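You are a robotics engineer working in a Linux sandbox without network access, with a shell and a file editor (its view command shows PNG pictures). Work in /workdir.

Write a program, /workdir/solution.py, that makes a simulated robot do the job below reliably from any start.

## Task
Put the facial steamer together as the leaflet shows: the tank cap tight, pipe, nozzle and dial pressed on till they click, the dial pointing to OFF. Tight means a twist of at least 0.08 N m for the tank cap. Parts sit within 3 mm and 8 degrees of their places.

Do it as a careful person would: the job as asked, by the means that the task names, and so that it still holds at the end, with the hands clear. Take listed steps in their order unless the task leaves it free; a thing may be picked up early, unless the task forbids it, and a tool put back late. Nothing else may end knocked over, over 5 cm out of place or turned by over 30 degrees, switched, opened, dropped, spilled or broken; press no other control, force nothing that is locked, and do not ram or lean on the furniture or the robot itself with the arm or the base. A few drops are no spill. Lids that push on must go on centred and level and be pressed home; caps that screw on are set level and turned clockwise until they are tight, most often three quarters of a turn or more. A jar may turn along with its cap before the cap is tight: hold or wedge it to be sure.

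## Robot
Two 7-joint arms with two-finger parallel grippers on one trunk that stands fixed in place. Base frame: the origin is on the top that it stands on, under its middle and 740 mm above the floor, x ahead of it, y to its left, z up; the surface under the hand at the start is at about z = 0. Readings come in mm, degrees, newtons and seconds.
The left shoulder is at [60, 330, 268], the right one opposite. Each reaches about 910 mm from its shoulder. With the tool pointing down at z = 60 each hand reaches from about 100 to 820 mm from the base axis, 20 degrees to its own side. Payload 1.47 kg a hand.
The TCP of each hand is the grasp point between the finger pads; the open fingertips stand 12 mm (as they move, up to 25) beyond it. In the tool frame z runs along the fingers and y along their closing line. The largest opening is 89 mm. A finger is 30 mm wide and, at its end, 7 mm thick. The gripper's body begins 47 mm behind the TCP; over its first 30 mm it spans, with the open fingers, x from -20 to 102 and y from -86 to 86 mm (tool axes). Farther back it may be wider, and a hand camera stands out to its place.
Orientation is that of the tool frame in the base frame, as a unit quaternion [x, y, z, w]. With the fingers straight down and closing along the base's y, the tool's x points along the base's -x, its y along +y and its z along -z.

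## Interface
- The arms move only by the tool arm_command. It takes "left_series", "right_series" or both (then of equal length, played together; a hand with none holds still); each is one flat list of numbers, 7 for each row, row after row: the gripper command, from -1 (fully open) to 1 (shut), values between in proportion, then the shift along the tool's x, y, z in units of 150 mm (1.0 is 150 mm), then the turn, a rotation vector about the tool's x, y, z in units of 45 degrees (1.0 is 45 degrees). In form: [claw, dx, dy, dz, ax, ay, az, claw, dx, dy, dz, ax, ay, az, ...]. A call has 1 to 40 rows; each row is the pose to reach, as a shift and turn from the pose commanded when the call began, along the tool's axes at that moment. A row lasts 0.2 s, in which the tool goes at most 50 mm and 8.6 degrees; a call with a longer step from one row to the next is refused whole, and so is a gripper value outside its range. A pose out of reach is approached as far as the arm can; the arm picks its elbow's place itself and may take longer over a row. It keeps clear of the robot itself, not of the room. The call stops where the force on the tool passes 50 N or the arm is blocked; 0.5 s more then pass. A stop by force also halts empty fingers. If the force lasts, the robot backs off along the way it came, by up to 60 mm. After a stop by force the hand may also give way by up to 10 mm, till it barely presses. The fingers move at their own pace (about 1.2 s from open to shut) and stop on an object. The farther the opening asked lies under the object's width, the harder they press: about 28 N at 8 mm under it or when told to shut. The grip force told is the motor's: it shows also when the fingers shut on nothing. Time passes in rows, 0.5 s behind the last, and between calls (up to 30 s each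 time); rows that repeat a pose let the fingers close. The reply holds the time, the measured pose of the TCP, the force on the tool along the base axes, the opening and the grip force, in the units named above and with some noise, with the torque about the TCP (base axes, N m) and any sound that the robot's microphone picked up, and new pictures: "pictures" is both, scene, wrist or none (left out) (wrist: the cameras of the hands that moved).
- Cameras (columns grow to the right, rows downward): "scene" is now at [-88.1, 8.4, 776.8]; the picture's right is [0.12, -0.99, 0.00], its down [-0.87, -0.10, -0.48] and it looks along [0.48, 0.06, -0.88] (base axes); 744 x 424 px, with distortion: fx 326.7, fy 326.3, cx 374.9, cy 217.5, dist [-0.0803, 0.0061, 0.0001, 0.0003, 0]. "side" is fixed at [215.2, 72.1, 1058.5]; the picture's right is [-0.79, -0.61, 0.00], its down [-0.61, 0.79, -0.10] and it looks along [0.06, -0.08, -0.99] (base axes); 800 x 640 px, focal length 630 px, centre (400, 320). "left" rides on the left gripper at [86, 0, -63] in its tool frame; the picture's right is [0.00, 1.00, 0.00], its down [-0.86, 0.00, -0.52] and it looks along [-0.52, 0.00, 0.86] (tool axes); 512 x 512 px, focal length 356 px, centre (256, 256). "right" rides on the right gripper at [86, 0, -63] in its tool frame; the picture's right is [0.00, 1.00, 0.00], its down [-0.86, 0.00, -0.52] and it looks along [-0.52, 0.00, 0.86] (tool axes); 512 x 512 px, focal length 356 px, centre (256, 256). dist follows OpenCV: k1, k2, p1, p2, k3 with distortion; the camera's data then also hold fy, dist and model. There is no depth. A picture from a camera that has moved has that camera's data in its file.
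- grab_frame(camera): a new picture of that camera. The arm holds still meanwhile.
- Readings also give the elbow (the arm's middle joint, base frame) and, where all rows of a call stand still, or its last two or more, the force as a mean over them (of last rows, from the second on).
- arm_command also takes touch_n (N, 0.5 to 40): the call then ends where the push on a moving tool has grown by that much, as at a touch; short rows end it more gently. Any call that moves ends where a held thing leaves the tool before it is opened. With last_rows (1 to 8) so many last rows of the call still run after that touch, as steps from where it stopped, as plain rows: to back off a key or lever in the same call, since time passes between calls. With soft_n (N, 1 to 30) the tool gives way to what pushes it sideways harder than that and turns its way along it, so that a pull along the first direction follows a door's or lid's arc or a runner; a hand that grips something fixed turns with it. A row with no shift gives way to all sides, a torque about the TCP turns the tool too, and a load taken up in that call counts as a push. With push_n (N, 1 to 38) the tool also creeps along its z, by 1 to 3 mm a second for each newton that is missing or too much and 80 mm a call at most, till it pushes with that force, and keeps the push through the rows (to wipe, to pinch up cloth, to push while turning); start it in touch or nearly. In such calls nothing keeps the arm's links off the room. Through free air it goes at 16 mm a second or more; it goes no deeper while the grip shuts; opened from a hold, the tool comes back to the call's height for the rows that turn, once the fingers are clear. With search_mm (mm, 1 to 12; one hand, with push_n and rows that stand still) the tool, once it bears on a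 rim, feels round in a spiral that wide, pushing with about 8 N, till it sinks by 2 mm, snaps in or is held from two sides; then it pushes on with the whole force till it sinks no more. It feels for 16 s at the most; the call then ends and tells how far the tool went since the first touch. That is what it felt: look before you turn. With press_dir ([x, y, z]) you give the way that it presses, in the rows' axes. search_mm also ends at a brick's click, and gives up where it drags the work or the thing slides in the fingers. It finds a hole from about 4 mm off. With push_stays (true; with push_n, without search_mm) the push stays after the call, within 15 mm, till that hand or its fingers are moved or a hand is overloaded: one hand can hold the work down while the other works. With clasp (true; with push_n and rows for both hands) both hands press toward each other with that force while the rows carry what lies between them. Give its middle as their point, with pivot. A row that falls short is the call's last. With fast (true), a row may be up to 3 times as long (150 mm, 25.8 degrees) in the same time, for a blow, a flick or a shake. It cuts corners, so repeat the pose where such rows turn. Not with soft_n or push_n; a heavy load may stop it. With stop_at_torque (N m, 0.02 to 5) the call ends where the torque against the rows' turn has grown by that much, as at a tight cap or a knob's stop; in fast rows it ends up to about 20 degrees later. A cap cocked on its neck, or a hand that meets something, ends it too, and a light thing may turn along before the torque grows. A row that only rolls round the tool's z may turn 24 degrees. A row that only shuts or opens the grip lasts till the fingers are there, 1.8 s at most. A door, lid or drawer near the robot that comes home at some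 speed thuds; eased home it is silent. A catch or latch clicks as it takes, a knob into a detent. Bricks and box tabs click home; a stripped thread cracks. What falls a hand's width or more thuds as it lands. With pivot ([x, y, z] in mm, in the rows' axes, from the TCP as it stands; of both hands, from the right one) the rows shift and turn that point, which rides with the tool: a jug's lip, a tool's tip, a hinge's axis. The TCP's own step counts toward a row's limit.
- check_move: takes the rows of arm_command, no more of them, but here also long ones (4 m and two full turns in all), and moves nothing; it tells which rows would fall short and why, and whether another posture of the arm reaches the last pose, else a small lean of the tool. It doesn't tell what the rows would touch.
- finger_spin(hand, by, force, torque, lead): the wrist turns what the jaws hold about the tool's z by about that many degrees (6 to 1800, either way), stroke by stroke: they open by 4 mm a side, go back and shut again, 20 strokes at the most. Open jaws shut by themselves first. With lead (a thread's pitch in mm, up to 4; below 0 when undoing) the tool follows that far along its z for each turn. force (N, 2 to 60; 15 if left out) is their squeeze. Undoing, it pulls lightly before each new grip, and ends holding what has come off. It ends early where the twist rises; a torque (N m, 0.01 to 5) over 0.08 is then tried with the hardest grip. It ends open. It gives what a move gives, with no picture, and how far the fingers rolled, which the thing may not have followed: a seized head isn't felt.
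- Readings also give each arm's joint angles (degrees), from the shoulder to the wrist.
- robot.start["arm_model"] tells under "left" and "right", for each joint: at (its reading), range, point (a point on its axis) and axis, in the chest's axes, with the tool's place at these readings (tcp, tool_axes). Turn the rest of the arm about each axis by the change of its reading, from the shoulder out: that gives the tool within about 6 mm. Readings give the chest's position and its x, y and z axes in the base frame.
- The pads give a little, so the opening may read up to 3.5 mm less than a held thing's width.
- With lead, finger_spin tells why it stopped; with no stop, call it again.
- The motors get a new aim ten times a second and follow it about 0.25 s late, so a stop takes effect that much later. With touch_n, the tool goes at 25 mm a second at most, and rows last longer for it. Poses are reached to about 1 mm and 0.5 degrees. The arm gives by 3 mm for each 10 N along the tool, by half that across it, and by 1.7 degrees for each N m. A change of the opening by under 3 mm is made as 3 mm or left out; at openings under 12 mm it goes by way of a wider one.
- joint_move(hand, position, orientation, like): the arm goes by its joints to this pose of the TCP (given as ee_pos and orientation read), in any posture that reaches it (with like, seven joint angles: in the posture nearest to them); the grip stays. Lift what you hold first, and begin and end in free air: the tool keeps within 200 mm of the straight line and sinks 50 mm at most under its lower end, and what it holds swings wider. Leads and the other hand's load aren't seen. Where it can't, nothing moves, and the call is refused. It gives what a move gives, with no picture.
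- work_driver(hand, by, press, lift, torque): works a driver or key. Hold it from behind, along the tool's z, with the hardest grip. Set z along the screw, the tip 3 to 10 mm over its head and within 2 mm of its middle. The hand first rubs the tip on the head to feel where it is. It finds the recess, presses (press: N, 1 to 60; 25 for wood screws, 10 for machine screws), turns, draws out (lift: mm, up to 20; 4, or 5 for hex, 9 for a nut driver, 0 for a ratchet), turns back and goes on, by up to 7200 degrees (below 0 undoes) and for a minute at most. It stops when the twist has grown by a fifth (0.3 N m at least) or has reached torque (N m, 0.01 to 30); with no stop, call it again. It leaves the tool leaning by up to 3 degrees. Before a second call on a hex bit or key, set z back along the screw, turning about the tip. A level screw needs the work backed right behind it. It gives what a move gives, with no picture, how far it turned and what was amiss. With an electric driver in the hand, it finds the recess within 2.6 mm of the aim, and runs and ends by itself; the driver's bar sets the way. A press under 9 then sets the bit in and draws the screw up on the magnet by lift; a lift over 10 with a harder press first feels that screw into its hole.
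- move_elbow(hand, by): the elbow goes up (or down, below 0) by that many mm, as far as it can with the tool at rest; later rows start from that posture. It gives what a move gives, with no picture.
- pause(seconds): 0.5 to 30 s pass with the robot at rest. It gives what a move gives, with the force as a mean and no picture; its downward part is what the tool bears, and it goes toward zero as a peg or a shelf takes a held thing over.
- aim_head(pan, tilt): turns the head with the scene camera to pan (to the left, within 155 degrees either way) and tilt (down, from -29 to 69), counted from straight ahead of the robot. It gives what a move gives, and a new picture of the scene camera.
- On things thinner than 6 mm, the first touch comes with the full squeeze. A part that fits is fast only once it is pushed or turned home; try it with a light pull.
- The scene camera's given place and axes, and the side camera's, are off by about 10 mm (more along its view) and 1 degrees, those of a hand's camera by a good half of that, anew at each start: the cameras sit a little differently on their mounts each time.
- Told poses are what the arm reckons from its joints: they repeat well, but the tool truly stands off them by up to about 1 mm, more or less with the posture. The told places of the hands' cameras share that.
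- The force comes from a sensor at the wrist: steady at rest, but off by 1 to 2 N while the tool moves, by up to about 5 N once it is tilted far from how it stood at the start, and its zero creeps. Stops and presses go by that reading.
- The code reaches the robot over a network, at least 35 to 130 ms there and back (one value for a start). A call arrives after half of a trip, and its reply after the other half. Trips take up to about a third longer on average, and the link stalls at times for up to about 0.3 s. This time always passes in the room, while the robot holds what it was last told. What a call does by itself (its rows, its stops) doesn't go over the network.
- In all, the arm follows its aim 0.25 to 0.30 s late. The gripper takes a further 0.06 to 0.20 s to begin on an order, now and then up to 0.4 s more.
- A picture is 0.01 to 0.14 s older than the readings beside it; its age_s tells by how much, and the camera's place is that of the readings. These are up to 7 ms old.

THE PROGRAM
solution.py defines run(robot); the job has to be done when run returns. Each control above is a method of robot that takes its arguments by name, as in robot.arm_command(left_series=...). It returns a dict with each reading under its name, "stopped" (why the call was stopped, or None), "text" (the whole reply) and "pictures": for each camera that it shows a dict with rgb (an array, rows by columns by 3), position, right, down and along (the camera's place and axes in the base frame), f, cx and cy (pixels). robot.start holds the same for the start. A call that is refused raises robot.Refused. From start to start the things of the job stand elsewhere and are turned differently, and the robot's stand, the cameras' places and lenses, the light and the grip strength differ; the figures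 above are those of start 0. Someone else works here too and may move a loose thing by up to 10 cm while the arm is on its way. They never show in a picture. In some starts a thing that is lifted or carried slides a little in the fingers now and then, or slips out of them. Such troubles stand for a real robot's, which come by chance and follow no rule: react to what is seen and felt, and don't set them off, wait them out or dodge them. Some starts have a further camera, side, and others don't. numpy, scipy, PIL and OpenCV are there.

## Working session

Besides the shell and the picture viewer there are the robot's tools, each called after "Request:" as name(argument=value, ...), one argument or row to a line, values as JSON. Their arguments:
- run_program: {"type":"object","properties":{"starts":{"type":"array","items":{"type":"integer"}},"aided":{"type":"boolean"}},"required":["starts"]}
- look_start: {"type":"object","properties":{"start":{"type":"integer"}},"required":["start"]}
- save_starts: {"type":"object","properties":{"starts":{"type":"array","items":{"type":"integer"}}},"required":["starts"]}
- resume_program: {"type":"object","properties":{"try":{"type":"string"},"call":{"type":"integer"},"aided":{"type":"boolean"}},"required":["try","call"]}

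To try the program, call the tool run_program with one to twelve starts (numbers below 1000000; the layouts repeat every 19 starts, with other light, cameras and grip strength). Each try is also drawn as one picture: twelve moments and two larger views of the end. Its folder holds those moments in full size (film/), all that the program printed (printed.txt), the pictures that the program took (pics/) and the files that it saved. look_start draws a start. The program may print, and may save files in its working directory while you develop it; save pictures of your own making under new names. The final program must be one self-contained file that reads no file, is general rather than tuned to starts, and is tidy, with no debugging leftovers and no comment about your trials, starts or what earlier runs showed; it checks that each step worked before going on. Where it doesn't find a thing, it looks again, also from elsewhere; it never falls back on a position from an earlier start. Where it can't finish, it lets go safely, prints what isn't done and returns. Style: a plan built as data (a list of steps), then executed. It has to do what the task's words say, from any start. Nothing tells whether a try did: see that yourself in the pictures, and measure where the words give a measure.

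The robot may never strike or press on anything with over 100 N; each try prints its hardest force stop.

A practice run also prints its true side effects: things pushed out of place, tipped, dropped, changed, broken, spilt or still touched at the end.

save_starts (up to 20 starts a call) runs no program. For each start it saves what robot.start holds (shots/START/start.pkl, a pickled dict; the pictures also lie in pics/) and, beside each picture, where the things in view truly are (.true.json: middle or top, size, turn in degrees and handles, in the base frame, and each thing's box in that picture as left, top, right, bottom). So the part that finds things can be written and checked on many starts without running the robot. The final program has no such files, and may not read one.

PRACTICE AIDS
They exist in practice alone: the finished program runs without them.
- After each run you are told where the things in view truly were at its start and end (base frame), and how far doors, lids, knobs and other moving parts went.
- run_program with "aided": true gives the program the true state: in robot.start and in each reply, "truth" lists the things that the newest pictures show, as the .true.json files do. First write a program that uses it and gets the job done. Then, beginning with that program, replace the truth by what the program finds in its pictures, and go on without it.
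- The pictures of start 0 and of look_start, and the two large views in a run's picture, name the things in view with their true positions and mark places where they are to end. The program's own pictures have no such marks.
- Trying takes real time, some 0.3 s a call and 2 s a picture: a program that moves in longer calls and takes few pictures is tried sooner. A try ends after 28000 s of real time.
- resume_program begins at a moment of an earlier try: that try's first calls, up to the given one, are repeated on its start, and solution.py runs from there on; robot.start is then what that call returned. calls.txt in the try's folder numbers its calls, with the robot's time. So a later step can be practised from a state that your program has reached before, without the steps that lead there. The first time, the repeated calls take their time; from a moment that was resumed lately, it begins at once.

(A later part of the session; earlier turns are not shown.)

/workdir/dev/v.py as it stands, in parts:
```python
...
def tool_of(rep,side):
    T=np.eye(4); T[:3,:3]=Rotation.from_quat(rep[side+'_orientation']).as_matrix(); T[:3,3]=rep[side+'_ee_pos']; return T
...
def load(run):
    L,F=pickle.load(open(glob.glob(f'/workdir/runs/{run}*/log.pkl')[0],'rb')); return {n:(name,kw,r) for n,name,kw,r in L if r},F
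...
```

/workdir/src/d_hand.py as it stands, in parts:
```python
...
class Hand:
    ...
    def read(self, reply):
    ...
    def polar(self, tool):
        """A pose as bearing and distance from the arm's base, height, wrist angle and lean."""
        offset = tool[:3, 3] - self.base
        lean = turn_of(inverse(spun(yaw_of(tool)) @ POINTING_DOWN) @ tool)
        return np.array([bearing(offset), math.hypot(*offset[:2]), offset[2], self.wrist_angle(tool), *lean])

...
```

```bash
cd /workdir; cat > dev/t23.py <<'E'
exec(open('/workdir/dev/v.py').read())
for d in sorted(glob.glob('/workdir/runs/03[014]_*')):
    LOG,F=pickle.load(open(d+'/log.pkl','rb')); out=[]
    for side in('left','right'):
        h=Hand.__new__(Hand); h.outward=1 if side=='left' else -1; h.base=np.array([60,330*h.outward,0.])
        st=False; prev=None; mx=0; low=999
        for n,a,kw,r in LOG:
            if not r or a=='check_move' or side+'_ee_pos' not in r: continue
            j=r[side+'_joint angles']; f=abs(j[2])>90; p=h.polar(tool_of(r,side))[:3].round(0).astype(int).tolist()
            if f!=st: out.append('%s%d:%s%s>%s'%(side[0],n,'FLIP' if f else 'back',prev,p)); st=f
            prev=p; low=min(low,r[side+'_elbow'][2])
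        out.append('%s minelbow %.0f'%(side[0],low))
    print(d[-11:],' '.join(out)[:330], 'shorts',sum(1 for n,a,kw,r in LOG if a=='check_move' and r and 'short' in r['text']))
E
python dev/t23.py
```

```text
/030_start0 l minelbow 462 r minelbow 499 shorts 0
/030_start1 l minelbow 545 r minelbow 332 shorts 0
030_start10 l minelbow 545 r minelbow 334 shorts 0
030_start11 l minelbow 545 r minelbow 310 shorts 0
031_start12 l minelbow 525 r36:FLIP[63, 383, 295]>[65, 488, 220] r39:back[65, 488, 221]>[53, 247, 158] r minelbow 323 shorts 0
031_start13 l minelbow 545 r minelbow 381 shorts 0
031_start15 l minelbow 376 r minelbow 473 shorts 1
031_start16 l minelbow 371 r minelbow 471 shorts 0
031_start17 l375:FLIP[-17, 246, 68]>[-17, 246, 35] l379:back[-17, 246, 50]>[-17, 245, 264] l minelbow 357 r minelbow 481 shorts 68
/031_start3 l minelbow 380 r minelbow 379 shorts 0
/031_start4 l minelbow 377 r minelbow 462 shorts 0
/031_start5 l minelbow 378 r minelbow 469 shorts 1
/031_start6 l minelbow 500 r minelbow 512 shorts 0
/031_start7 l minelbow 377 r minelbow 468 shorts 0
/031_start8 l minelbow 381 r minelbow 478 shorts 0
/031_start9 l minelbow 530 r37:FLIP[57, 408, 295]>[68, 498, 220] r56:back[64, 430, 78]>[64, 429, 48] r60:FLIP[64, 429, 64]>[64, 429, 170] r83:back[42, 284, 160]>[69, 484, 160] r86:FLIP[69, 484, 160]>[70, 488, 262] r94:back[73, 403, 142]>[74, 402, 76] r96:FLIP[74, 402, 76]>[74, 402, 92] r127:back[70, 341, 64]>[70, 342, 34] r129:FLIP[70, 341, shorts 45
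/034_start1 l minelbow 545 r84:FLIP[68, 500, 221]>[39, 280, 159] r96:back[64, 429, 159]>[64, 430, 78] r103:FLIP[64, 429, 64]>[64, 429, 169] r128:back[35, 286, 158]>[69, 484, 159] r139:FLIP[69, 485, 202]>[35, 287, 201] r167:back[70, 342, 64]>[70, 342, 34] r169:FLIP[70, 342, 34]>[70, 342, 49] r minelbow 191 shorts 89
034_start11 l minelbow 545 r minelbow 307 shorts 110
034_start12 l minelbow 525 r36:FLIP[62, 384, 294]>[65, 488, 220] r100:back[65, 488, 220]>[53, 247, 159] r179:FLIP[70, 342, 63]>[70, 342, 35] r181:back[70, 342, 34]>[70, 342, 49] r minelbow 324 shorts 47
034_start17 l minelbow 379 r minelbow 480 shorts 0
034_start18 l minelbow 522 r36:FLIP[57, 401, 294]>[65, 487, 219] r127:back[64, 429, 78]>[64, 429, 49] r129:FLIP[64, 429, 49]>[64, 429, 65] r158:back[69, 485, 143]>[69, 485, 76] r162:FLIP[69, 484, 91]>[69, 485, 201] r191:back[70, 342, 63]>[70, 342, 34] r193:FLIP[70, 342, 34]>[70, 342, 49] r minelbow 220 shorts 102
/034_start3 l minelbow 375 r minelbow 469 shorts 0
/034_start4 l minelbow 369 r minelbow 463 shorts 0
```

```bash
cd /workdir; cat > dev/t24.py <<'E'
exec(open('/workdir/dev/v.py').read())
for d in sys.argv[1:]:
    LOG,F=pickle.load(open('/workdir/runs/'+d+'/log.pkl','rb')); side='right'
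    h=Hand.__new__(Hand); h.outward=-1; h.base=np.array([60,-330,0.]); last=None; print(d)
    for n,a,kw,r in LOG:
        if not r or a=='check_move' or side+'_series' not in kw: continue
        j=np.array(r[side+'_joint angles']); p=h.polar(tool_of(r,side))[:4].round(0).astype(int)
        if n>30 and (last is None or abs(j[0]-last[0])>45 or abs(p[0]-lp)>45): print('  ',n,p,j[:4].round(0).astype(int),end=';'); last=j; lp=p[0]
    print()
E
python dev/t24.py 031_start9 034_start18 034_start1 034_start12 | sed 's/  */ /g'; python - <<'E'
import pickle
s=pickle.load(open('/workdir/shots/0/start.pkl','rb'))
print(s['arm_model']['right'])
E
```

```text
031_start9
 31 [-54 310 219 0] [-51 -31 -2 147]; 33 [ 57 409 295 -106] [-18 -33 60 118]; 40 [ 50 241 159 -3] [-84 60 136 163]; 51 [ 64 430 160 70] [-19 62 102 126]; 61 [ 42 284 169 -4] [-72 64 124 153]; 83 [ 69 484 160 6] [ -5 46 88 116]; 99 [ 42 284 201 -3] [-70 66 128 149]; 127 [ 70 342 34 19] [-23 51 87 149]; 142 [ 42 285 165 -125] [-92 46 136 156]; 209 [-48 318 209 4] [-132 94 126 139]; 219 [ 27 227 289 -4] [-88 71 145 144]; 277 [-42 164 210 12] [-136 88 129 149]; 288 [ 27 231 225 -4] [-78 62 124 140]; 328 [-32 223 218 -28] [-138 84 131 150]; 338 [ 27 231 238 -4] [-86 69 135 146]; 359 [-46 258 230 63] [-129 101 136 145]; 368 [ 27 228 248 -34] [-119 58 156 153]; 397 [ 61 378 260 37] [-65 5 134 114]; 443 [-23 289 294 34] [-139 57 139 136];
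034_start18
 31 [-47 319 220 0] [-48 -29 1 146]; 33 [ 57 401 294 -106] [-17 -35 58 120]; 113 [ 47 237 159 6] [-84 64 135 163]; 123 [ 64 429 159 70] [-16 70 104 126]; 132 [ 43 244 169 2] [-72 77 127 158]; 154 [ 69 485 158 6] [ -4 56 92 115]; 163 [ 42 244 202 3] [-71 77 132 154]; 191 [ 70 342 34 20] [-23 58 88 148]; 206 [ 42 243 164 -125] [-100 54 144 163]; 212 [ 42 244 194 129] [-50 101 130 153]; 217 [ 42 244 162 -125] [-98 55 142 163]; 223 [ 42 244 191 129] [-52 99 130 153]; 228 [ 42 244 160 -125] [-98 54 142 163]; 234 [ 42 243 190 129] [-51 100 130 153]; 239 [ 42 244 160 -125] [-97 55 141 163]; 272 [-47 334 211 1] [-129 93 124 137]; 283 [ 25 187 287 -2] [-92 78 151 148]; 339 [-45 164 208 -30] [-154 93 127 151]; 349 [ 24 190 225 -1] [-83 70 129 145]; 388 [-28 210 218 -17] [-130 89 133 150]; 398 [ 25 190 237 -1] [-88 79 140 151]; 420 [-39 258 230 77] [-121 101 136 145]; 431 [ 24 187 248 -31] [-128 67 162 157]; 462 [ 61 379 260 36] [-70 -5 138 108]; 509 [-33 285 296 22] [-146 60 138 136];
034_start1
 31 [ 26 206 175 -73] [-13 -67 34 166]; 34 [ 43 203 175 73] [ 34 -58 8 168]; 44 [-50 344 296 -28] [-47 -27 -3 131]; 50 [ 59 364 296 -154] [-15 -46 53 125]; 84 [ 39 280 159 36] [-84 56 127 156]; 94 [ 64 429 159 71] [-24 40 98 129]; 104 [ 35 287 169 3] [-90 52 130 154]; 128 [ 69 484 159 6] [ 0 24 75 119]; 139 [ 35 287 201 -6] [-90 54 134 151]; 164 [ 70 343 64 20] [-35 22 100 152]; 182 [ 35 287 164 -125] [-108 40 144 157]; 188 [ 35 287 194 128] [-62 85 124 148]; 251 [-54 327 208 69] [-131 100 127 137]; 260 [ 21 226 287 -7] [-110 63 151 146]; 314 [-46 160 209 -44] [-175 80 132 156]; 399 [ 21 229 224 7] [-86 66 130 144]; 435 [-31 216 217 -14] [-136 84 132 150]; 445 [ 21 229 238 -7] [-93 68 136 147]; 466 [-45 257 228 70] [-128 101 135 145]; 477 [ 21 226 248 -38] [-122 60 154 153]; 508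 [ 61 377 261 43] [-60 7 131 115]; 557 [-37 299 295 20] [-152 56 138 135];
034_start12
 31 [-49 288 220 0] [-47 -36 -2 150]; 33 [ 63 384 294 -129] [-17 -46 57 122]; 184 [ 48 251 206 123] [ 34 -46 12 157]; 193 [ 48 251 164 -125] [-11 -69 52 159]; 199 [ 48 250 194 122] [ 46 -45 2 159]; 204 [ 48 251 162 -125] [ -3 -61 47 160]; 210 [ 48 251 192 123] [ 54 -45 -6 160]; 215 [ 48 252 160 -125] [ 3 -56 43 161]; 221 [ 48 250 191 122] [ 60 -46 -12 160]; 226 [ 48 251 161 -124] [ 8 -53 39 162]; 232 [ 48 251 191 93] [ 57 -45 -9 160]; 263 [-36 290 209 8] [-14 -38 -20 151]; 273 [ 33 185 288 3] [ 21 -62 7 151]; 298 [-35 141 211 5] [-18 -59 -12 160]; 308 [ 34 188 224 3] [ 20 -46 12 153]; 331 [-25 202 218 -20] [-21 -59 -3 162]; 341 [ 33 183 236 4] [ 33 -64 0 160]; 362 [-41 236 230 60] [ 5 -61 -33 154]; 372 [ 33 184 247 -43] [ 18 -65 10 158]; 391 [-49 217 248 -11] [-20 -59 -20 154]; 414 [ 34 184 247 -43] [ 16 -65 11 158]; 434 [-49 217 247 -11] [-22 -59 -20 155]; 456 [ 33 184 247 -43] [ 16 -65 11 158]; 476 [-49 219 247 -11] [-23 -58 -19 154]; 499 [ 33 184 248 -43] [ 13 -65 12 158]; 517 [-49 217 249 -11] [-25 -58 -17 155]; 540 [ 33 184 248 -43] [ 12 -66 14 158]; 559 [-49 217 246 -11] [-27 -57 -16 155];
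{'at': [79.54, -34.67, -47.75, 125.89, -25.36, 80.14, -137.85], 'range': [[-175.0, 175.0], [-116.0, 118.0], [-175.0, 175.0], [-3.0, 181.0], [-175.0, 175.0], [-95.0, 178.0], [-175.0, 175.0]], 'point': [[60.0, -330.0, 0.0], [60.0, -330.0, 0.0], [29.7, -493.9, 241.0], [73.2, -472.4, 261.1], [354.9, -263.0, 271.1], [354.9, -263.0, 271.1], [411.3, -212.2, 174.0]], 'axis': [[0.0, 0.0, 1.0], [-0.9834, 0.1815, 0.0], [-0.1032, -0.5594, 0.8225], [-0.5508, 0.7207, 0.421], [0.7315, 0.6597, -0.1723], [-0.6698, 0.7425, -0.0009], [-0.0002, -0.0014, -1.0]], 'slides': [False, False, False, False, False, False, False], 'tcp': [411.3, -212.4, 24.2], 'tool_axes': [[-1.0, 0.0016, 0.0002], [0.0016, 1.0, -0.0014], [-0.0002, -0.0014, -1.0]]}
```

```bash
cd /workdir && wc -l src/*.py && cat src/g_take.py
```

```text
  278 src/a_geom.py
  204 src/b_things.py
  320 src/c_vision.py
  228 src/d_hand.py
  167 src/e_bench.py
  273 src/f_find.py
  270 src/g_take.py
  240 src/h_mount.py
   82 src/i_plan.py
 2062 total


# ----------------------------------------------------------------------------
# Making room at the body
# ----------------------------------------------------------------------------

EASE = 16.5                 # the most that a grip on the dial should cost at its seat
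SLIDE, SWIVEL = 42.0, 24.0  # so little that the body is still in its place
SHIFTS = {0: 0.0, SLIDE: 1.0, 2 * SLIDE: 12.0}  # each with its cost; the long one is a last resort
RIM_WIDTH = 63.0


def awkwardness(bench, body):
    """What the best grip on the dial would cost at its seat, were the body at this pose with all else on it."""
    trial, home = copy(bench), body @ SEATS[DIAL].pose()
    trial.body, trial.loose, trial.mounted = body, {}, {part: seat.pose() for part, seat in SEATS.items()}
    options = ranked([(cost, (cost, grip)) for cost, grip in seat_grips(trial, DIAL)], 6)
    return next((cost for cost, grip in options if trial.can_reach(home @ grip)), math.inf)


def roomier(bench):
    """A free pose of the body at which the dial is easier to set on; None if none is needed or there is none."""
    options = [(awkwardness(bench, bench.body), None)]
    if options[0][0] <= EASE:
        return None
    stood, relief = on_table(bench.body) if bench.stood is None else bench.stood, Relief(bench.scene(BODY))
    for (shift, effort), swivel in product(SHIFTS.items(), (0, -SWIVEL, SWIVEL)):
        for angle in range(-90, 91, 30) if shift else [0]:
            goal = shifted(stood @ spun(swivel), shift * heading(angle))
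            if relief.room(apply(raised(goal, 2), BODY.skin)) > 4:
                options.append((effort + abs(swivel) / SWIVEL + awkwardness(bench, goal), goal))
    return min(options, key=lambda option: option[0])[1]


def make_room(bench, _):
    """Slides the body by the rim of its well if the robot stands so near that the dial could not be set on."""
    hand = next(bench.hands_for(bench.loose.get(DIAL, bench.body)[:3, 3], bench.body[:3, 3]), bench.hand)
    goal = roomier(bench)
    if goal is None:
        return
    before, after = (Approach(bench, hand_skin(RIM_WIDTH + FINGER_ROOM), without=gone) for gone in ([], [BODY]))
    grips = [pose(WELL) @ touching(DECK + 4, yaw, 0, RIM_WIDTH, PAD_HALF_WIDTH) for yaw in range(0, 360, 15)]
    tool = before.cheapest([(after.cost(goal @ grip), bench.body @ grip) for grip in grips])
    if tool is None:
        return
    grip, hand.opening = inverse(bench.body) @ tool, RIM_WIDTH + FINGER_ROOM
    bench.fly(tool)
    if not see_body(bench, hand.look()):
        raise Trouble("the body has been moved")
    hand.lower(on_table(bench.body) @ grip)
    bench.stood = on_table(bench.body) if bench.stood is None else bench.stood
    hand.set_opening(RIM_WIDTH - SQUEEZE)
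    if abs(hand.width - RIM_WIDTH) < 4:
        hand.play(hand.route(hand.aim, goal @ grip), touch_n=15)
    bench.body = on_table(hand.tool @ inverse(grip))
    hand.let_go()
    hand.move(raised(hand.tool, 90))
    see_body(bench, hand.look())
    if not alike(bench.body, goal, 6, 4):
        raise Trouble("the body did not follow the hand")


# ----------------------------------------------------------------------------
# Picking a part up and putting it down
# ----------------------------------------------------------------------------

PINCH_LEANS = (0, -15, 15, -30, 30, -37, 37, -45, 45, 53, 60)
TRAY_SPOTS = [(x, y, 0) for x in range(-80, 81, 40) for y in (-45, 0, 45)]


def seat_approach(bench, part):
    seat = SEATS[part]
    return Approach(bench, hand_skin(part.width + RELEASE), seat.wrist, (part, *seat.onto))


def seated(bench, part, grip):
    """The tool's poses with which a part in this grip is home, each behind its cost."""
    home = bench.body @ SEATS[part].pose()
    if SEATS[part].aimed:
        return [(abs(spin), home @ spun(spin) @ grip) for spin in (0, -2, 2)]
    return [(0, home @ spun(spin) @ grip) for spin in part.yaws]


def seat_grips(bench, part):
    """The grips with which the hand at work has room to set a part on its seat, each behind its cost."""
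    seat, setting, options = SEATS[part], seat_approach(bench, part), []
    home = bench.body @ seat.pose()
    for lean in seat.leans:
        grips = [gripping(part, yaw, lean) for yaw in part.yaws]
        costs = [max(setting.cost(home @ spun(spin) @ grip) for spin in ((-4, 4) if seat.aimed else (0,)))
                 for grip in grips]
        options += zip(costs if seat.aimed else [min(costs)] * len(grips), grips)
    return [(cost, grip) for cost, grip in options if cost < math.inf and fits(part, grip)]


def come_over(bench, part, grip, girth):
    """Brings the open hand close over a loose part; tells whether all round it stands where it was thought to."""
    hand = bench.hand
    hand.opening = girth + FINGER_ROOM
    bench.fly(bench.loose[part] @ grip)
    if track_round(bench, hand.look(), part):
        goal = bench.loose[part] @ grip
        hand.lower(raised(goal, part.top(bench.loose[part]) + 18 - lowest_fingertip(goal, girth)))
        if track_round(bench, hand.look(), part):
            return True
    view = part in bench.loose and bench.overlook(bench.loose[part][:3, 3], 200)
    if view:
        track_round(bench, view, part)
    return False


def pick(bench, part, grip, girth, rest):
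    """Grips a loose part, unless things round it have moved; tells whether it did."""
    if not come_over(bench, part, grip, girth):
        return False
    hand, where = bench.hand, bench.loose.pop(part)
    hand.lower(where @ grip)
    hand.set_opening(girth - SQUEEZE)
    if abs(hand.width - girth) > 3:
        hand.let_go()
        raise Trouble(f"the fingers did not close on the {part.name}")
    held = inverse(hand.tool) @ where
    held[1, 3] -= apply(held, part.middle)[1]   # the jaws have centred it
    hand.load, hand.clicked = Load(part, held, hand.width, rest), False
    if not bench.in_seat(part, where) and hand.feel(-15, force=10, shift=5):
        hand.let_go()
        raise Trouble(f"the {part.name} sticks fast")
    return True


def see_held(hand, view):
    """Looks whether the load has slid down or swung round between the pads; tells whether it has kept its bearing."""
    part, where = hand.load.part, hand.carried()
    slid = [raised(where, -slide) for slide in np.arange(0, part.height - part.grip, 0.75)]
    support = [Match(view, part.model, guess, reach=2.0).support() for guess in slid]
    if max(support) > max(0.4, max(support[:3]) + 0.12):
        where = slid[np.argmax(support)]

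    def fit(guess):
        return refine([view], part.model, guess, [], (2, 0.5, 2, 0, 4, 0), 5, hand.tool)

    found = fit(where)
    if found.support < SURE:
        pads = hand.tool @ pose((0, 0, fingertip(hand.width) - 6))
        guesses = [pads @ tipped(swing) @ inverse(pads) @ guess for guess in slid[::3] for swing in range(-60, 61, 10)]
        guesses = ranked([(-Match(view, part.model, guess, reach=6).clearness(), guess) for guess in guesses], 5)
        found = best(map(fit, guesses), found.support + 0.15, 0) or found
    swung = found.support > SURE and angle_between(found.pose, where) > 7
    if swung:
        where = found.pose
    elif found.pose[2, 3] < where[2, 3] - 5:
        where = raised(where, found.pose[2, 3] - where[2, 3])
    marked = read_mark(view, where) if part is DIAL else None
    hand.load.pose = inverse(hand.tool) @ (where if marked is None else marked)
    return not swung


def landing(bench, part, grip, girth, rest):
    """The tool's pose with which a part in this grip rests on a free spot; None if there is none in reach.

    A standing part is best left so that it can be taken as its seat needs; a lying one, across the arm.
    """
    here = bench.loose.get(part, bench.hand.tool)[:3, 3] * LEVEL
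    obstacles = skin_of(bench.scene(part), 12.0)
    obstacles = obstacles[obstacles[:, 2] > TRAY_FLOOR + 3]
    lifted = apply(inverse(rest @ grip) @ raised(rest, 3), part.skin)
    putting = Approach(bench, np.vstack([hand_skin(girth + RELEASE), lifted]), 90 if lies(rest) else 0, [part])
    taking = Approach(bench, hand_skin(girth + FINGER_ROOM), without=[part])
    places = []
    for spot in bench.grounded(np.vstack([here, *(apply(tray, TRAY_SPOTS) for tray in bench.trays)])):
        clearance = (np.linalg.norm((obstacles - spot) * LEVEL, axis=1) - 0.3 * obstacles[:, 2]).min()
        places += [(400 / (max(clearance, 0) + 10) + span(spot, here) / 80 + putting.cost(where @ grip), where)
                   for where in (upright(*spot, yaw) @ rest for yaw in range(0, 360, 30))]
    needed = ranked(seat_grips(bench, part), 12) if stands(rest) and SEATS[part].aimed else []
    needed = [other for other in needed if bench.can_reach(bench.body @ SEATS[part].pose() @ other)]
    for later in (needed, [grip]):
        options = [(cost + taking.cost(where @ other), (where, other))
                   for cost, where in places if cost < math.inf for other in later]
        for where, other in ranked(options, 30):
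            if putting.in_reach(where @ grip) and taking.in_reach(where @ other):
                return where @ grip
    return None


def put_down(bench):
    """Sets the load down on a free spot, by touch, and looks how it rests there."""
    hand, load = bench.hand, bench.hand.load
    goal = landing(bench, load.part, inverse(load.pose), load.width, load.rest)
    if goal is None:
        raise Trouble(f"there is no room to put the {load.part.name} down")
    bench.fly(goal)
    hand.lower(raised(goal, 20))
    hand.feel(24, force=2.5)
    hand.let_go()
    hand.move(hand.tool @ pose((0, 0, -20)))
    bench.loose[load.part] = goal @ load.pose
    if not study(bench, load.part, [goal @ load.pose]):
        del bench.loose[load.part]


def pinches(part, where, goal):
    """Grips across a part as it rests, each with its cost and the rest in which it puts the part down at goal tilt."""
    tilt, up = tilt_of(where), where[2, :3]
    for sign, lean, height, clearance in product((1, -1), PINCH_LEANS, np.linspace(*part.flank, 5), (2, 12)):
        before, after = part.resting(sign * tilt), part.resting(sign * goal)
        grip = pose(UP * height) @ tipped(180 + lean - sign * tilt) @ pose((0, 0, 8 - fingertip(part.width)))
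        grip = off_floor(off_floor(grip, part.width, before, clearance), part.width, after, 2)
        if (min(PINCH_LEANS) <= lean + sign * (goal - tilt) <= max(PINCH_LEANS)
                and apply(after @ grip, hand_skin(part.width + FINGER_ROOM))[:, 2].min() > 1):
            for yaw in [bearing(-sign * up)] if lies(where) else range(0, 360, 30):
                length = purchase(part, spun(yaw) @ grip)
                if length >= 4 and fits(part, spun(yaw) @ grip):
                    yield 30 / length + abs(height / part.height - 0.5), spun(yaw) @ grip, after @ spun(-yaw)


def end_pinches(part, where):
    """Grips from above on the ends of a lying part, in the same form."""
    rest = part.resting(tilt_of(where), 180 - bearing(where[2, :3]))
    for yaw in (90, 270):
        yield 0, inverse(rest) @ upright(0, 0, fingertip(part.height) + 2, yaw) @ POINTING_DOWN, rest


def rearrange(bench, part):
    """Puts a loose part down anew: a quarter turn nearer to upright if that can be done, or else at a handier place."""
    where = bench.loose[part]
    ways = [(part.width, pinches(part, where, tilt_of(where)))]
    if not stands(where):
        ways.insert(0, (part.width, pinches(part, where, 0 if lies(where) else part.falls[0][0])))
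    if lies(where) and part.height < 40:
        ways.append((part.height, end_pinches(part, where)))
    for girth, grips in ways:
        grips = list(grips)
        for _ in bench.hands_for(where[:3, 3]):
            taking = Approach(bench, hand_skin(girth + FINGER_ROOM), without=[part])
            options = [(own + taking.cost(where @ grip), (grip, rest)) for own, grip, rest in grips]
            for grip, rest in ranked(options, 40):
                if taking.in_reach(where @ grip) and landing(bench, part, grip, girth, rest) is not None:
                    if pick(bench, part, grip, girth, rest):
                        put_down(bench)
                    return
    del bench.loose[part]
    raise Trouble(f"no hand can take the {part.name}")


def choose_grip(bench, part):
    """A grip with which a hand can both take a standing part and set it on its seat; None if there is none."""
    where, home = bench.loose[part], bench.body @ SEATS[part].pose()
    for _ in bench.hands_for(where[:3, 3], home[:3, 3], home[:3, 3]):
        taking = Approach(bench, hand_skin(part.width + FINGER_ROOM), without=[part])
        setting = seat_approach(bench, part)
        options = [(cost + taking.cost(where @ grip), grip) for cost, grip in seat_grips(bench, part)]
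        for grip in ranked(options, 80):
            if setting.cheapest(seated(bench, part, grip)) is not None and taking.in_reach(where @ grip):
                return grip
    return None


def take(bench, part):
    """Takes a part in a grip with which it can be set on; finds it, stands it up or moves it first if need be."""
    for _ in range(8):
        if bench.hand.load:
            return
        if part not in bench.loose:
            hunt(bench, part)
        grip = choose_grip(bench, part) if stands(bench.loose[part]) else None
        if grip is None:
            rearrange(bench, part)
        elif pick(bench, part, grip, part.width, ORIGIN):
            return
    raise Trouble(f"the {part.name} cannot be taken as it is needed")
```

```bash
cd /workdir && cat src/h_mount.py src/i_plan.py
```

```text
# ----------------------------------------------------------------------------
# Setting a part on and pressing it home
# ----------------------------------------------------------------------------

HOVER = 14.0
FEEL_RADII = (0, 0.4, 0.7, 0.9, 1.1, 1.3, 1.5, 1.7, 1.9)
PRESSES = (6, 13, 20, 26, 32, 38)
AIM_TOLERANCE = 8.0


def see_seat(bench, view, part):
    """The pose of a part's seat, moved to where the parts that it goes on are seen."""
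    seat = SEATS[part]
    if seat.onto:
        found = refine([view], bench.assembly(seat.onto), bench.body, bench.scene(), (1, 1, 0, 0, 0, 0), 3)
        if best([found], SURE, 0.3) and gap(found.pose, bench.body) < 3:
            return found.pose @ seat.pose()
    return bench.body @ seat.pose()


def bring(bench, part):
    """Carries the held part to a little over its seat, in line with it."""
    hand, seat = bench.hand, SEATS[part]
    hover = max(seat.mouth, bench.top(seat.onto)) - seat.foot + HOVER
    for _ in range(4):
        goal = seat_approach(bench, part).cheapest(seated(bench, part, inverse(hand.load.pose)))
        if goal is None:
            raise Trouble(f"the hand cannot set the {part.name} on its seat")
        spin = inverse(bench.body @ seat.pose()) @ goal @ hand.load.pose
        bench.fly(goal)
        view = hand.look()
        if see_held(hand, view) and see_body(bench, view):
            hand.lower(raised(bench.body @ seat.pose() @ spin @ inverse(hand.load.pose), hover))
            view = hand.look()
            if see_held(hand, view) and see_body(bench, view):
                hand.move(raised(see_seat(bench, view, part) @ spin @ inverse(hand.load.pose), hover - 5), within=1)
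                return
    raise Trouble(f"the body or the {part.name} does not stay where it is")


def straighten(bench, part):
    """Turns a part that is held in its seat until it is upright and points the right way."""
    hand, where = bench.hand, bench.hand.carried()
    turn = turn_of(spun(bearing((bench.body if SEATS[part].aimed else where)[:, 0])) @ inverse(where))
    shares = np.linspace(0, 1, 4 + int(np.linalg.norm(turn) / 6))[1:]
    hand.play([nudged(where, np.r_[0, 0, 0, share * turn]) @ inverse(hand.load.pose) for share in shares], touch_n=15)


def foot_height(hand):
    return hand.carried()[2, 3]


def insert(bench, part):
    """Lowers the held part into its seat; where it meets the rim, it is lifted and tried a little to the side."""
    hand, seat, start = bench.hand, SEATS[part], bench.hand.aim
    for k, radius in enumerate(FEEL_RADII):
        if radius:
            hand.move(shifted(start, heading(137.5 * k) * radius + UP * (hand.tool[2, 3] + 3 - start[2, 3])))
        hand.feel(foot_height(hand) - seat.foot + 2, force=3)
        line = hand.tool
        hand.push(6, line)
        if foot_height(hand) < seat.mouth - 0.5:
            hand.push(seat.push, line)
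        if foot_height(hand) < seat.mouth - 1.2:
            return
    raise Trouble(f"the {part.name} does not enter its seat")


def leave(bench, part):
    """Lets go of a part on its seat, and lifts the fingers over its top."""
    hand, seat = bench.hand, SEATS[part]
    bench.mounted[part] = seat.pose(max(foot_height(hand), seat.foot))
    hand.let_go()
    hand.move(raised(hand.tool, part.height - part.grip + 18))


def set_on(bench, part):
    """Takes a part and leaves it on its seat, unless it stands there already."""
    if part not in bench.mounted:
        take(bench, part)
        (straighten if bench.in_seat(part, bench.hand.carried()) else bring)(bench, part)
        insert(bench, part)
        if part is CAP:
            turn_stroke(bench)
        leave(bench, part)


def see_aim(bench, part):
    """The pose in which a mounted part is seen; None if no view shows it."""
    for wrist in (bench.hand.wrist_angle(bench.hand.tool), 0, 90, -90):
        top = apply(bench.body @ bench.mounted[part], UP * part.height)
        view = bench.overlook(top, min(top[2] + 80, LOOKOUT), wrist)
        if view and see_body(bench, view):
            found = best([refine([view], part.model, bench.body @ bench.mounted[part], bench.scene(),
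                                 (*SEATED_SLACK, 15 if part.period else 0))], SURE, 0.6)
            where = found and (read_mark(view, found.pose) if part is DIAL else found.pose)
            if where is not None:
                return where
    return None


def check_aim(bench, part):
    """Looks whether a mounted part stands straight and points the right way; if not, and not yet fast, it is loose."""
    fast = part in bench.home or bench.hand.clicked
    where = see_aim(bench, part)
    if where is None:
        if fast:
            return
        del bench.mounted[part]
        raise Trouble(f"the {part.name} is not to be seen on its seat")
    off = angle_between(where, bench.body)
    if off > (AIM_TOLERANCE if fast else 0.7 * AIM_TOLERANCE):
        if not fast:
            del bench.mounted[part]
            bench.loose[part] = where
        raise Trouble(f"the {part.name} is {off:.0f} degrees off")


def press_home(bench, part):
    """Feels with the fingertips how high a mounted part stands, and presses it down until it is home."""
    hand, seat = bench.hand, SEATS[part]
    see_body(bench, hand.look())
    tools = [bench.body @ raised(bench.mounted[part], 2) @ pressing(part, yaw, lean)
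             for yaw in range(0, 360, 15) for lean in LEANS]
    line = Approach(bench, hand_skin(part.hollow), hand.wrist_angle(hand.tool)).cheapest(
        [(angle_between(tool, hand.tool) / 40, tool) for tool in tools])
    if line is None:
        raise Trouble(f"the hand cannot press on the {part.name}")
    level = line[2, 3] - 2 - (bench.mounted[part][2, 3] - seat.foot)
    hand.opening = part.hollow
    if gap(line, hand.tool) > 25 or angle_between(line, hand.tool) > 12:
        bench.fly(line)
    hand.set_opening(part.hollow)
    hand.lower(raised(line, 8), within=1)
    if not hand.feel(hand.aim[2, 3] - level + 4):
        del bench.mounted[part]
        raise Trouble(f"the {part.name} is not on its seat")
    for force in PRESSES:
        hand.push(force, line)
        proud = hand.tool[2, 3] - level
        if proud < 1.5 and (hand.clicked or not seat.clicks):
            bench.mounted[part] = seat.pose()
            bench.home.add(part)
            hand.move(raised(line, 16))
            return
    bench.mounted[part] = seat.pose(seat.foot + max(proud, 0))
    if part is not CAP and not hand.clicked:
        bench.loose[part] = bench.body @ bench.mounted.pop(part)
    raise Trouble(f"the {part.name} does not go home")


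# ----------------------------------------------------------------------------
# The tank's cap
# ----------------------------------------------------------------------------

PITCH = 3.0
SCREW_PUSH = 8.0
WEDGE_MOMENT = 0.6  # N m; tips the tank against its well so that it cannot turn along
TIGHT = 0.16        # N m; twice what is asked, as the wrist's reading is noisy


def twist_clockwise(hand, angle, step=20.0):
    count = math.ceil(angle / step)
    poses = [hand.aim @ spun(angle * (k + 1) / count) for k in range(count)]
    hand.play(poses + poses[-1:] * 2, push_n=SCREW_PUSH)


def turn_stroke(bench):
    """Turns the held cap as far as the wrist goes; tells whether it went down its thread all the way."""
    hand = bench.hand
    angle, before = max(hand.wrist_angle(hand.tool) + STROKE, 20), hand.tool[2, 3]
    while angle > 40 and not (bench.leeway(hand.aim @ spun(angle)) > 0
                              and hand.reaches([hand.aim @ spun(angle * k / 6) for k in range(1, 7)])):
        angle -= 20
    twist_clockwise(hand, angle)
    return before - hand.tool[2, 3] > 0.6 * PITCH * angle / 360


def regrip_cap(bench, wrist):
    """Takes the mounted cap anew, with the wrist turned back; returns the force and torque read before it pushes."""
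    hand = bench.hand
    see_body(bench, hand.look())
    cap = bench.body @ bench.mounted[CAP]
    approach = Approach(bench, hand_skin(CAP.width + FINGER_ROOM), wrist, (CAP, TANK))
    goal = approach.cheapest([(0, cap @ gripping(CAP, yaw, 0)) for yaw in CAP.yaws])
    if goal is None:
        raise Trouble("the hand cannot take the cap")
    hand.opening = CAP.width + FINGER_ROOM
    if gap(goal, hand.tool) > 25:
        bench.fly(goal)
    hand.lower(goal, within=1)
    hand.set_opening(CAP.width - SQUEEZE)
    if abs(hand.width - CAP.width) > 3:
        hand.let_go()
        del bench.mounted[CAP]
        raise Trouble("the cap is not on the tank")
    hand.load = Load(CAP, inverse(hand.tool) @ cap, hand.width, ORIGIN)
    zero = hand.force, hand.torque
    hand.push(SCREW_PUSH)
    return zero


def screw_down(bench, _):
    """Turns the cap, stroke by stroke, until it sinks no more."""
    for _ in range(6):
        regrip_cap(bench, STROKE)
        sank = turn_stroke(bench)
        leave(bench, CAP)
        if not sank:
            return


def tighten(bench, _):
    """Wedges the tank in its well by tipping it, and turns the cap until the twist is enough."""
    hand = bench.hand
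    force, torque = regrip_cap(bench, 90)
    foot = apply(bench.body, SEATS[TANK].pose()[:3, 3])
    axis = heading(bearing(bench.body[:3, 3] - foot) + 90)

    def wedged(angle):
        return pose(foot, axis * angle) @ pose(-foot) @ hand.aim

    def moment():
        return -(hand.torque - torque + np.cross(hand.tool[:3, 3] - foot, hand.force - force) / 1000) @ axis

    tip = 0
    while tip < 10 and moment() < WEDGE_MOMENT:
        hand.play([wedged(1)] * 4, push_n=SCREW_PUSH)
        tip += 1
    twist = turned = 0
    while twist < TIGHT and turned < 170:
        angle = 9 if twist < 0.09 else 4
        twist_clockwise(hand, angle, 5)
        twist, turned = -(hand.torque - torque) @ hand.tool[:3, 2], turned + angle
    hand.play([wedged(-tip * (k + 1) / 4) for k in range(4)])
    leave(bench, CAP)
    if twist < TIGHT:
        raise Trouble("the cap is not yet tight")


# ----------------------------------------------------------------------------
# The plan
# ----------------------------------------------------------------------------

@dataclass(frozen=True)
class Step:
    aim: str
    part: Thing
    actions: tuple      # each is called with the bench and the part, and raises Trouble if it did not work


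PLAN = [
    Step("find the body", BODY, (find_body,)),
    Step("find the parts", TRAY, (find_parts,)),
    Step("make room before the dial", BODY, (make_room,)),
    Step("put the filter in its seat", FILTER, (set_on, press_home)),
    Step("put the tank over the filter", TANK, (set_on, press_home)),
    Step("screw the cap tight", CAP, (set_on, screw_down, tighten, press_home)),
    Step("click the pipe into its socket", PIPE, (set_on, press_home)),
    Step("put the basket in the pipe", BASKET, (set_on, press_home)),
    Step("put the wick in the basket", WICK, (set_on, press_home)),
    Step("click the nozzle onto the pipe", NOZZLE, (set_on, check_aim, press_home)),
    Step("click the dial on", DIAL, (set_on, check_aim, press_home)),
    Step("see that the dial points to OFF", DIAL, (check_aim,)),
    Step("take the hands away", BODY, (park_both,)),
]
ATTEMPTS = 5


def back_off(bench, _):
    """After trouble: takes the hand up, waits for anything that fell to come to rest, and puts its load down."""
    hand = bench.hand
    if hand.load and (hand.load.part in bench.mounted or bench.in_seat(hand.load.part, hand.carried())):
        leave(bench, hand.load.part)
    hand.unfold()
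    hand.rise(bench.above(hand.tool)[2, 3])
    hand.rest(3)
    if hand.load:
        put_down(bench)


def let_go_safely(bench, _):
    """Lowers a load for which no place was found until it touches what is under it, and leaves it there."""
    if bench.hand.load:
        bench.hand.feel(bench.hand.tool[2, 3], force=3)
        bench.hand.let_go()


def attempt(bench, step):
    """Runs a step's actions in turn; tells whether they all worked."""
    try:
        for action in step.actions:
            action(bench, step.part)
    except (Trouble, bench.robot.Refused) as trouble:
        print(f"Trying to {step.aim}: {trouble}.")
        return False
    return True


BACK_OFF = Step("back off", BODY, (back_off,))
GIVE_UP = Step("let go and stand clear", BODY, (let_go_safely, park_both))


def carry_out(bench, step):
    for _ in range(ATTEMPTS):
        if attempt(bench, step):
            return True
        if not attempt(bench, BACK_OFF):
            attempt(bench, BACK_OFF)
    return False


def run(robot):
    bench = Bench(robot)
    for number, step in enumerate(PLAN):
        if not carry_out(bench, step):
            attempt(bench, GIVE_UP)
            print("Not done: " + "; ".join(left.aim for left in PLAN[number:]) + ".")
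            return
    print("The steamer is put together.")
```

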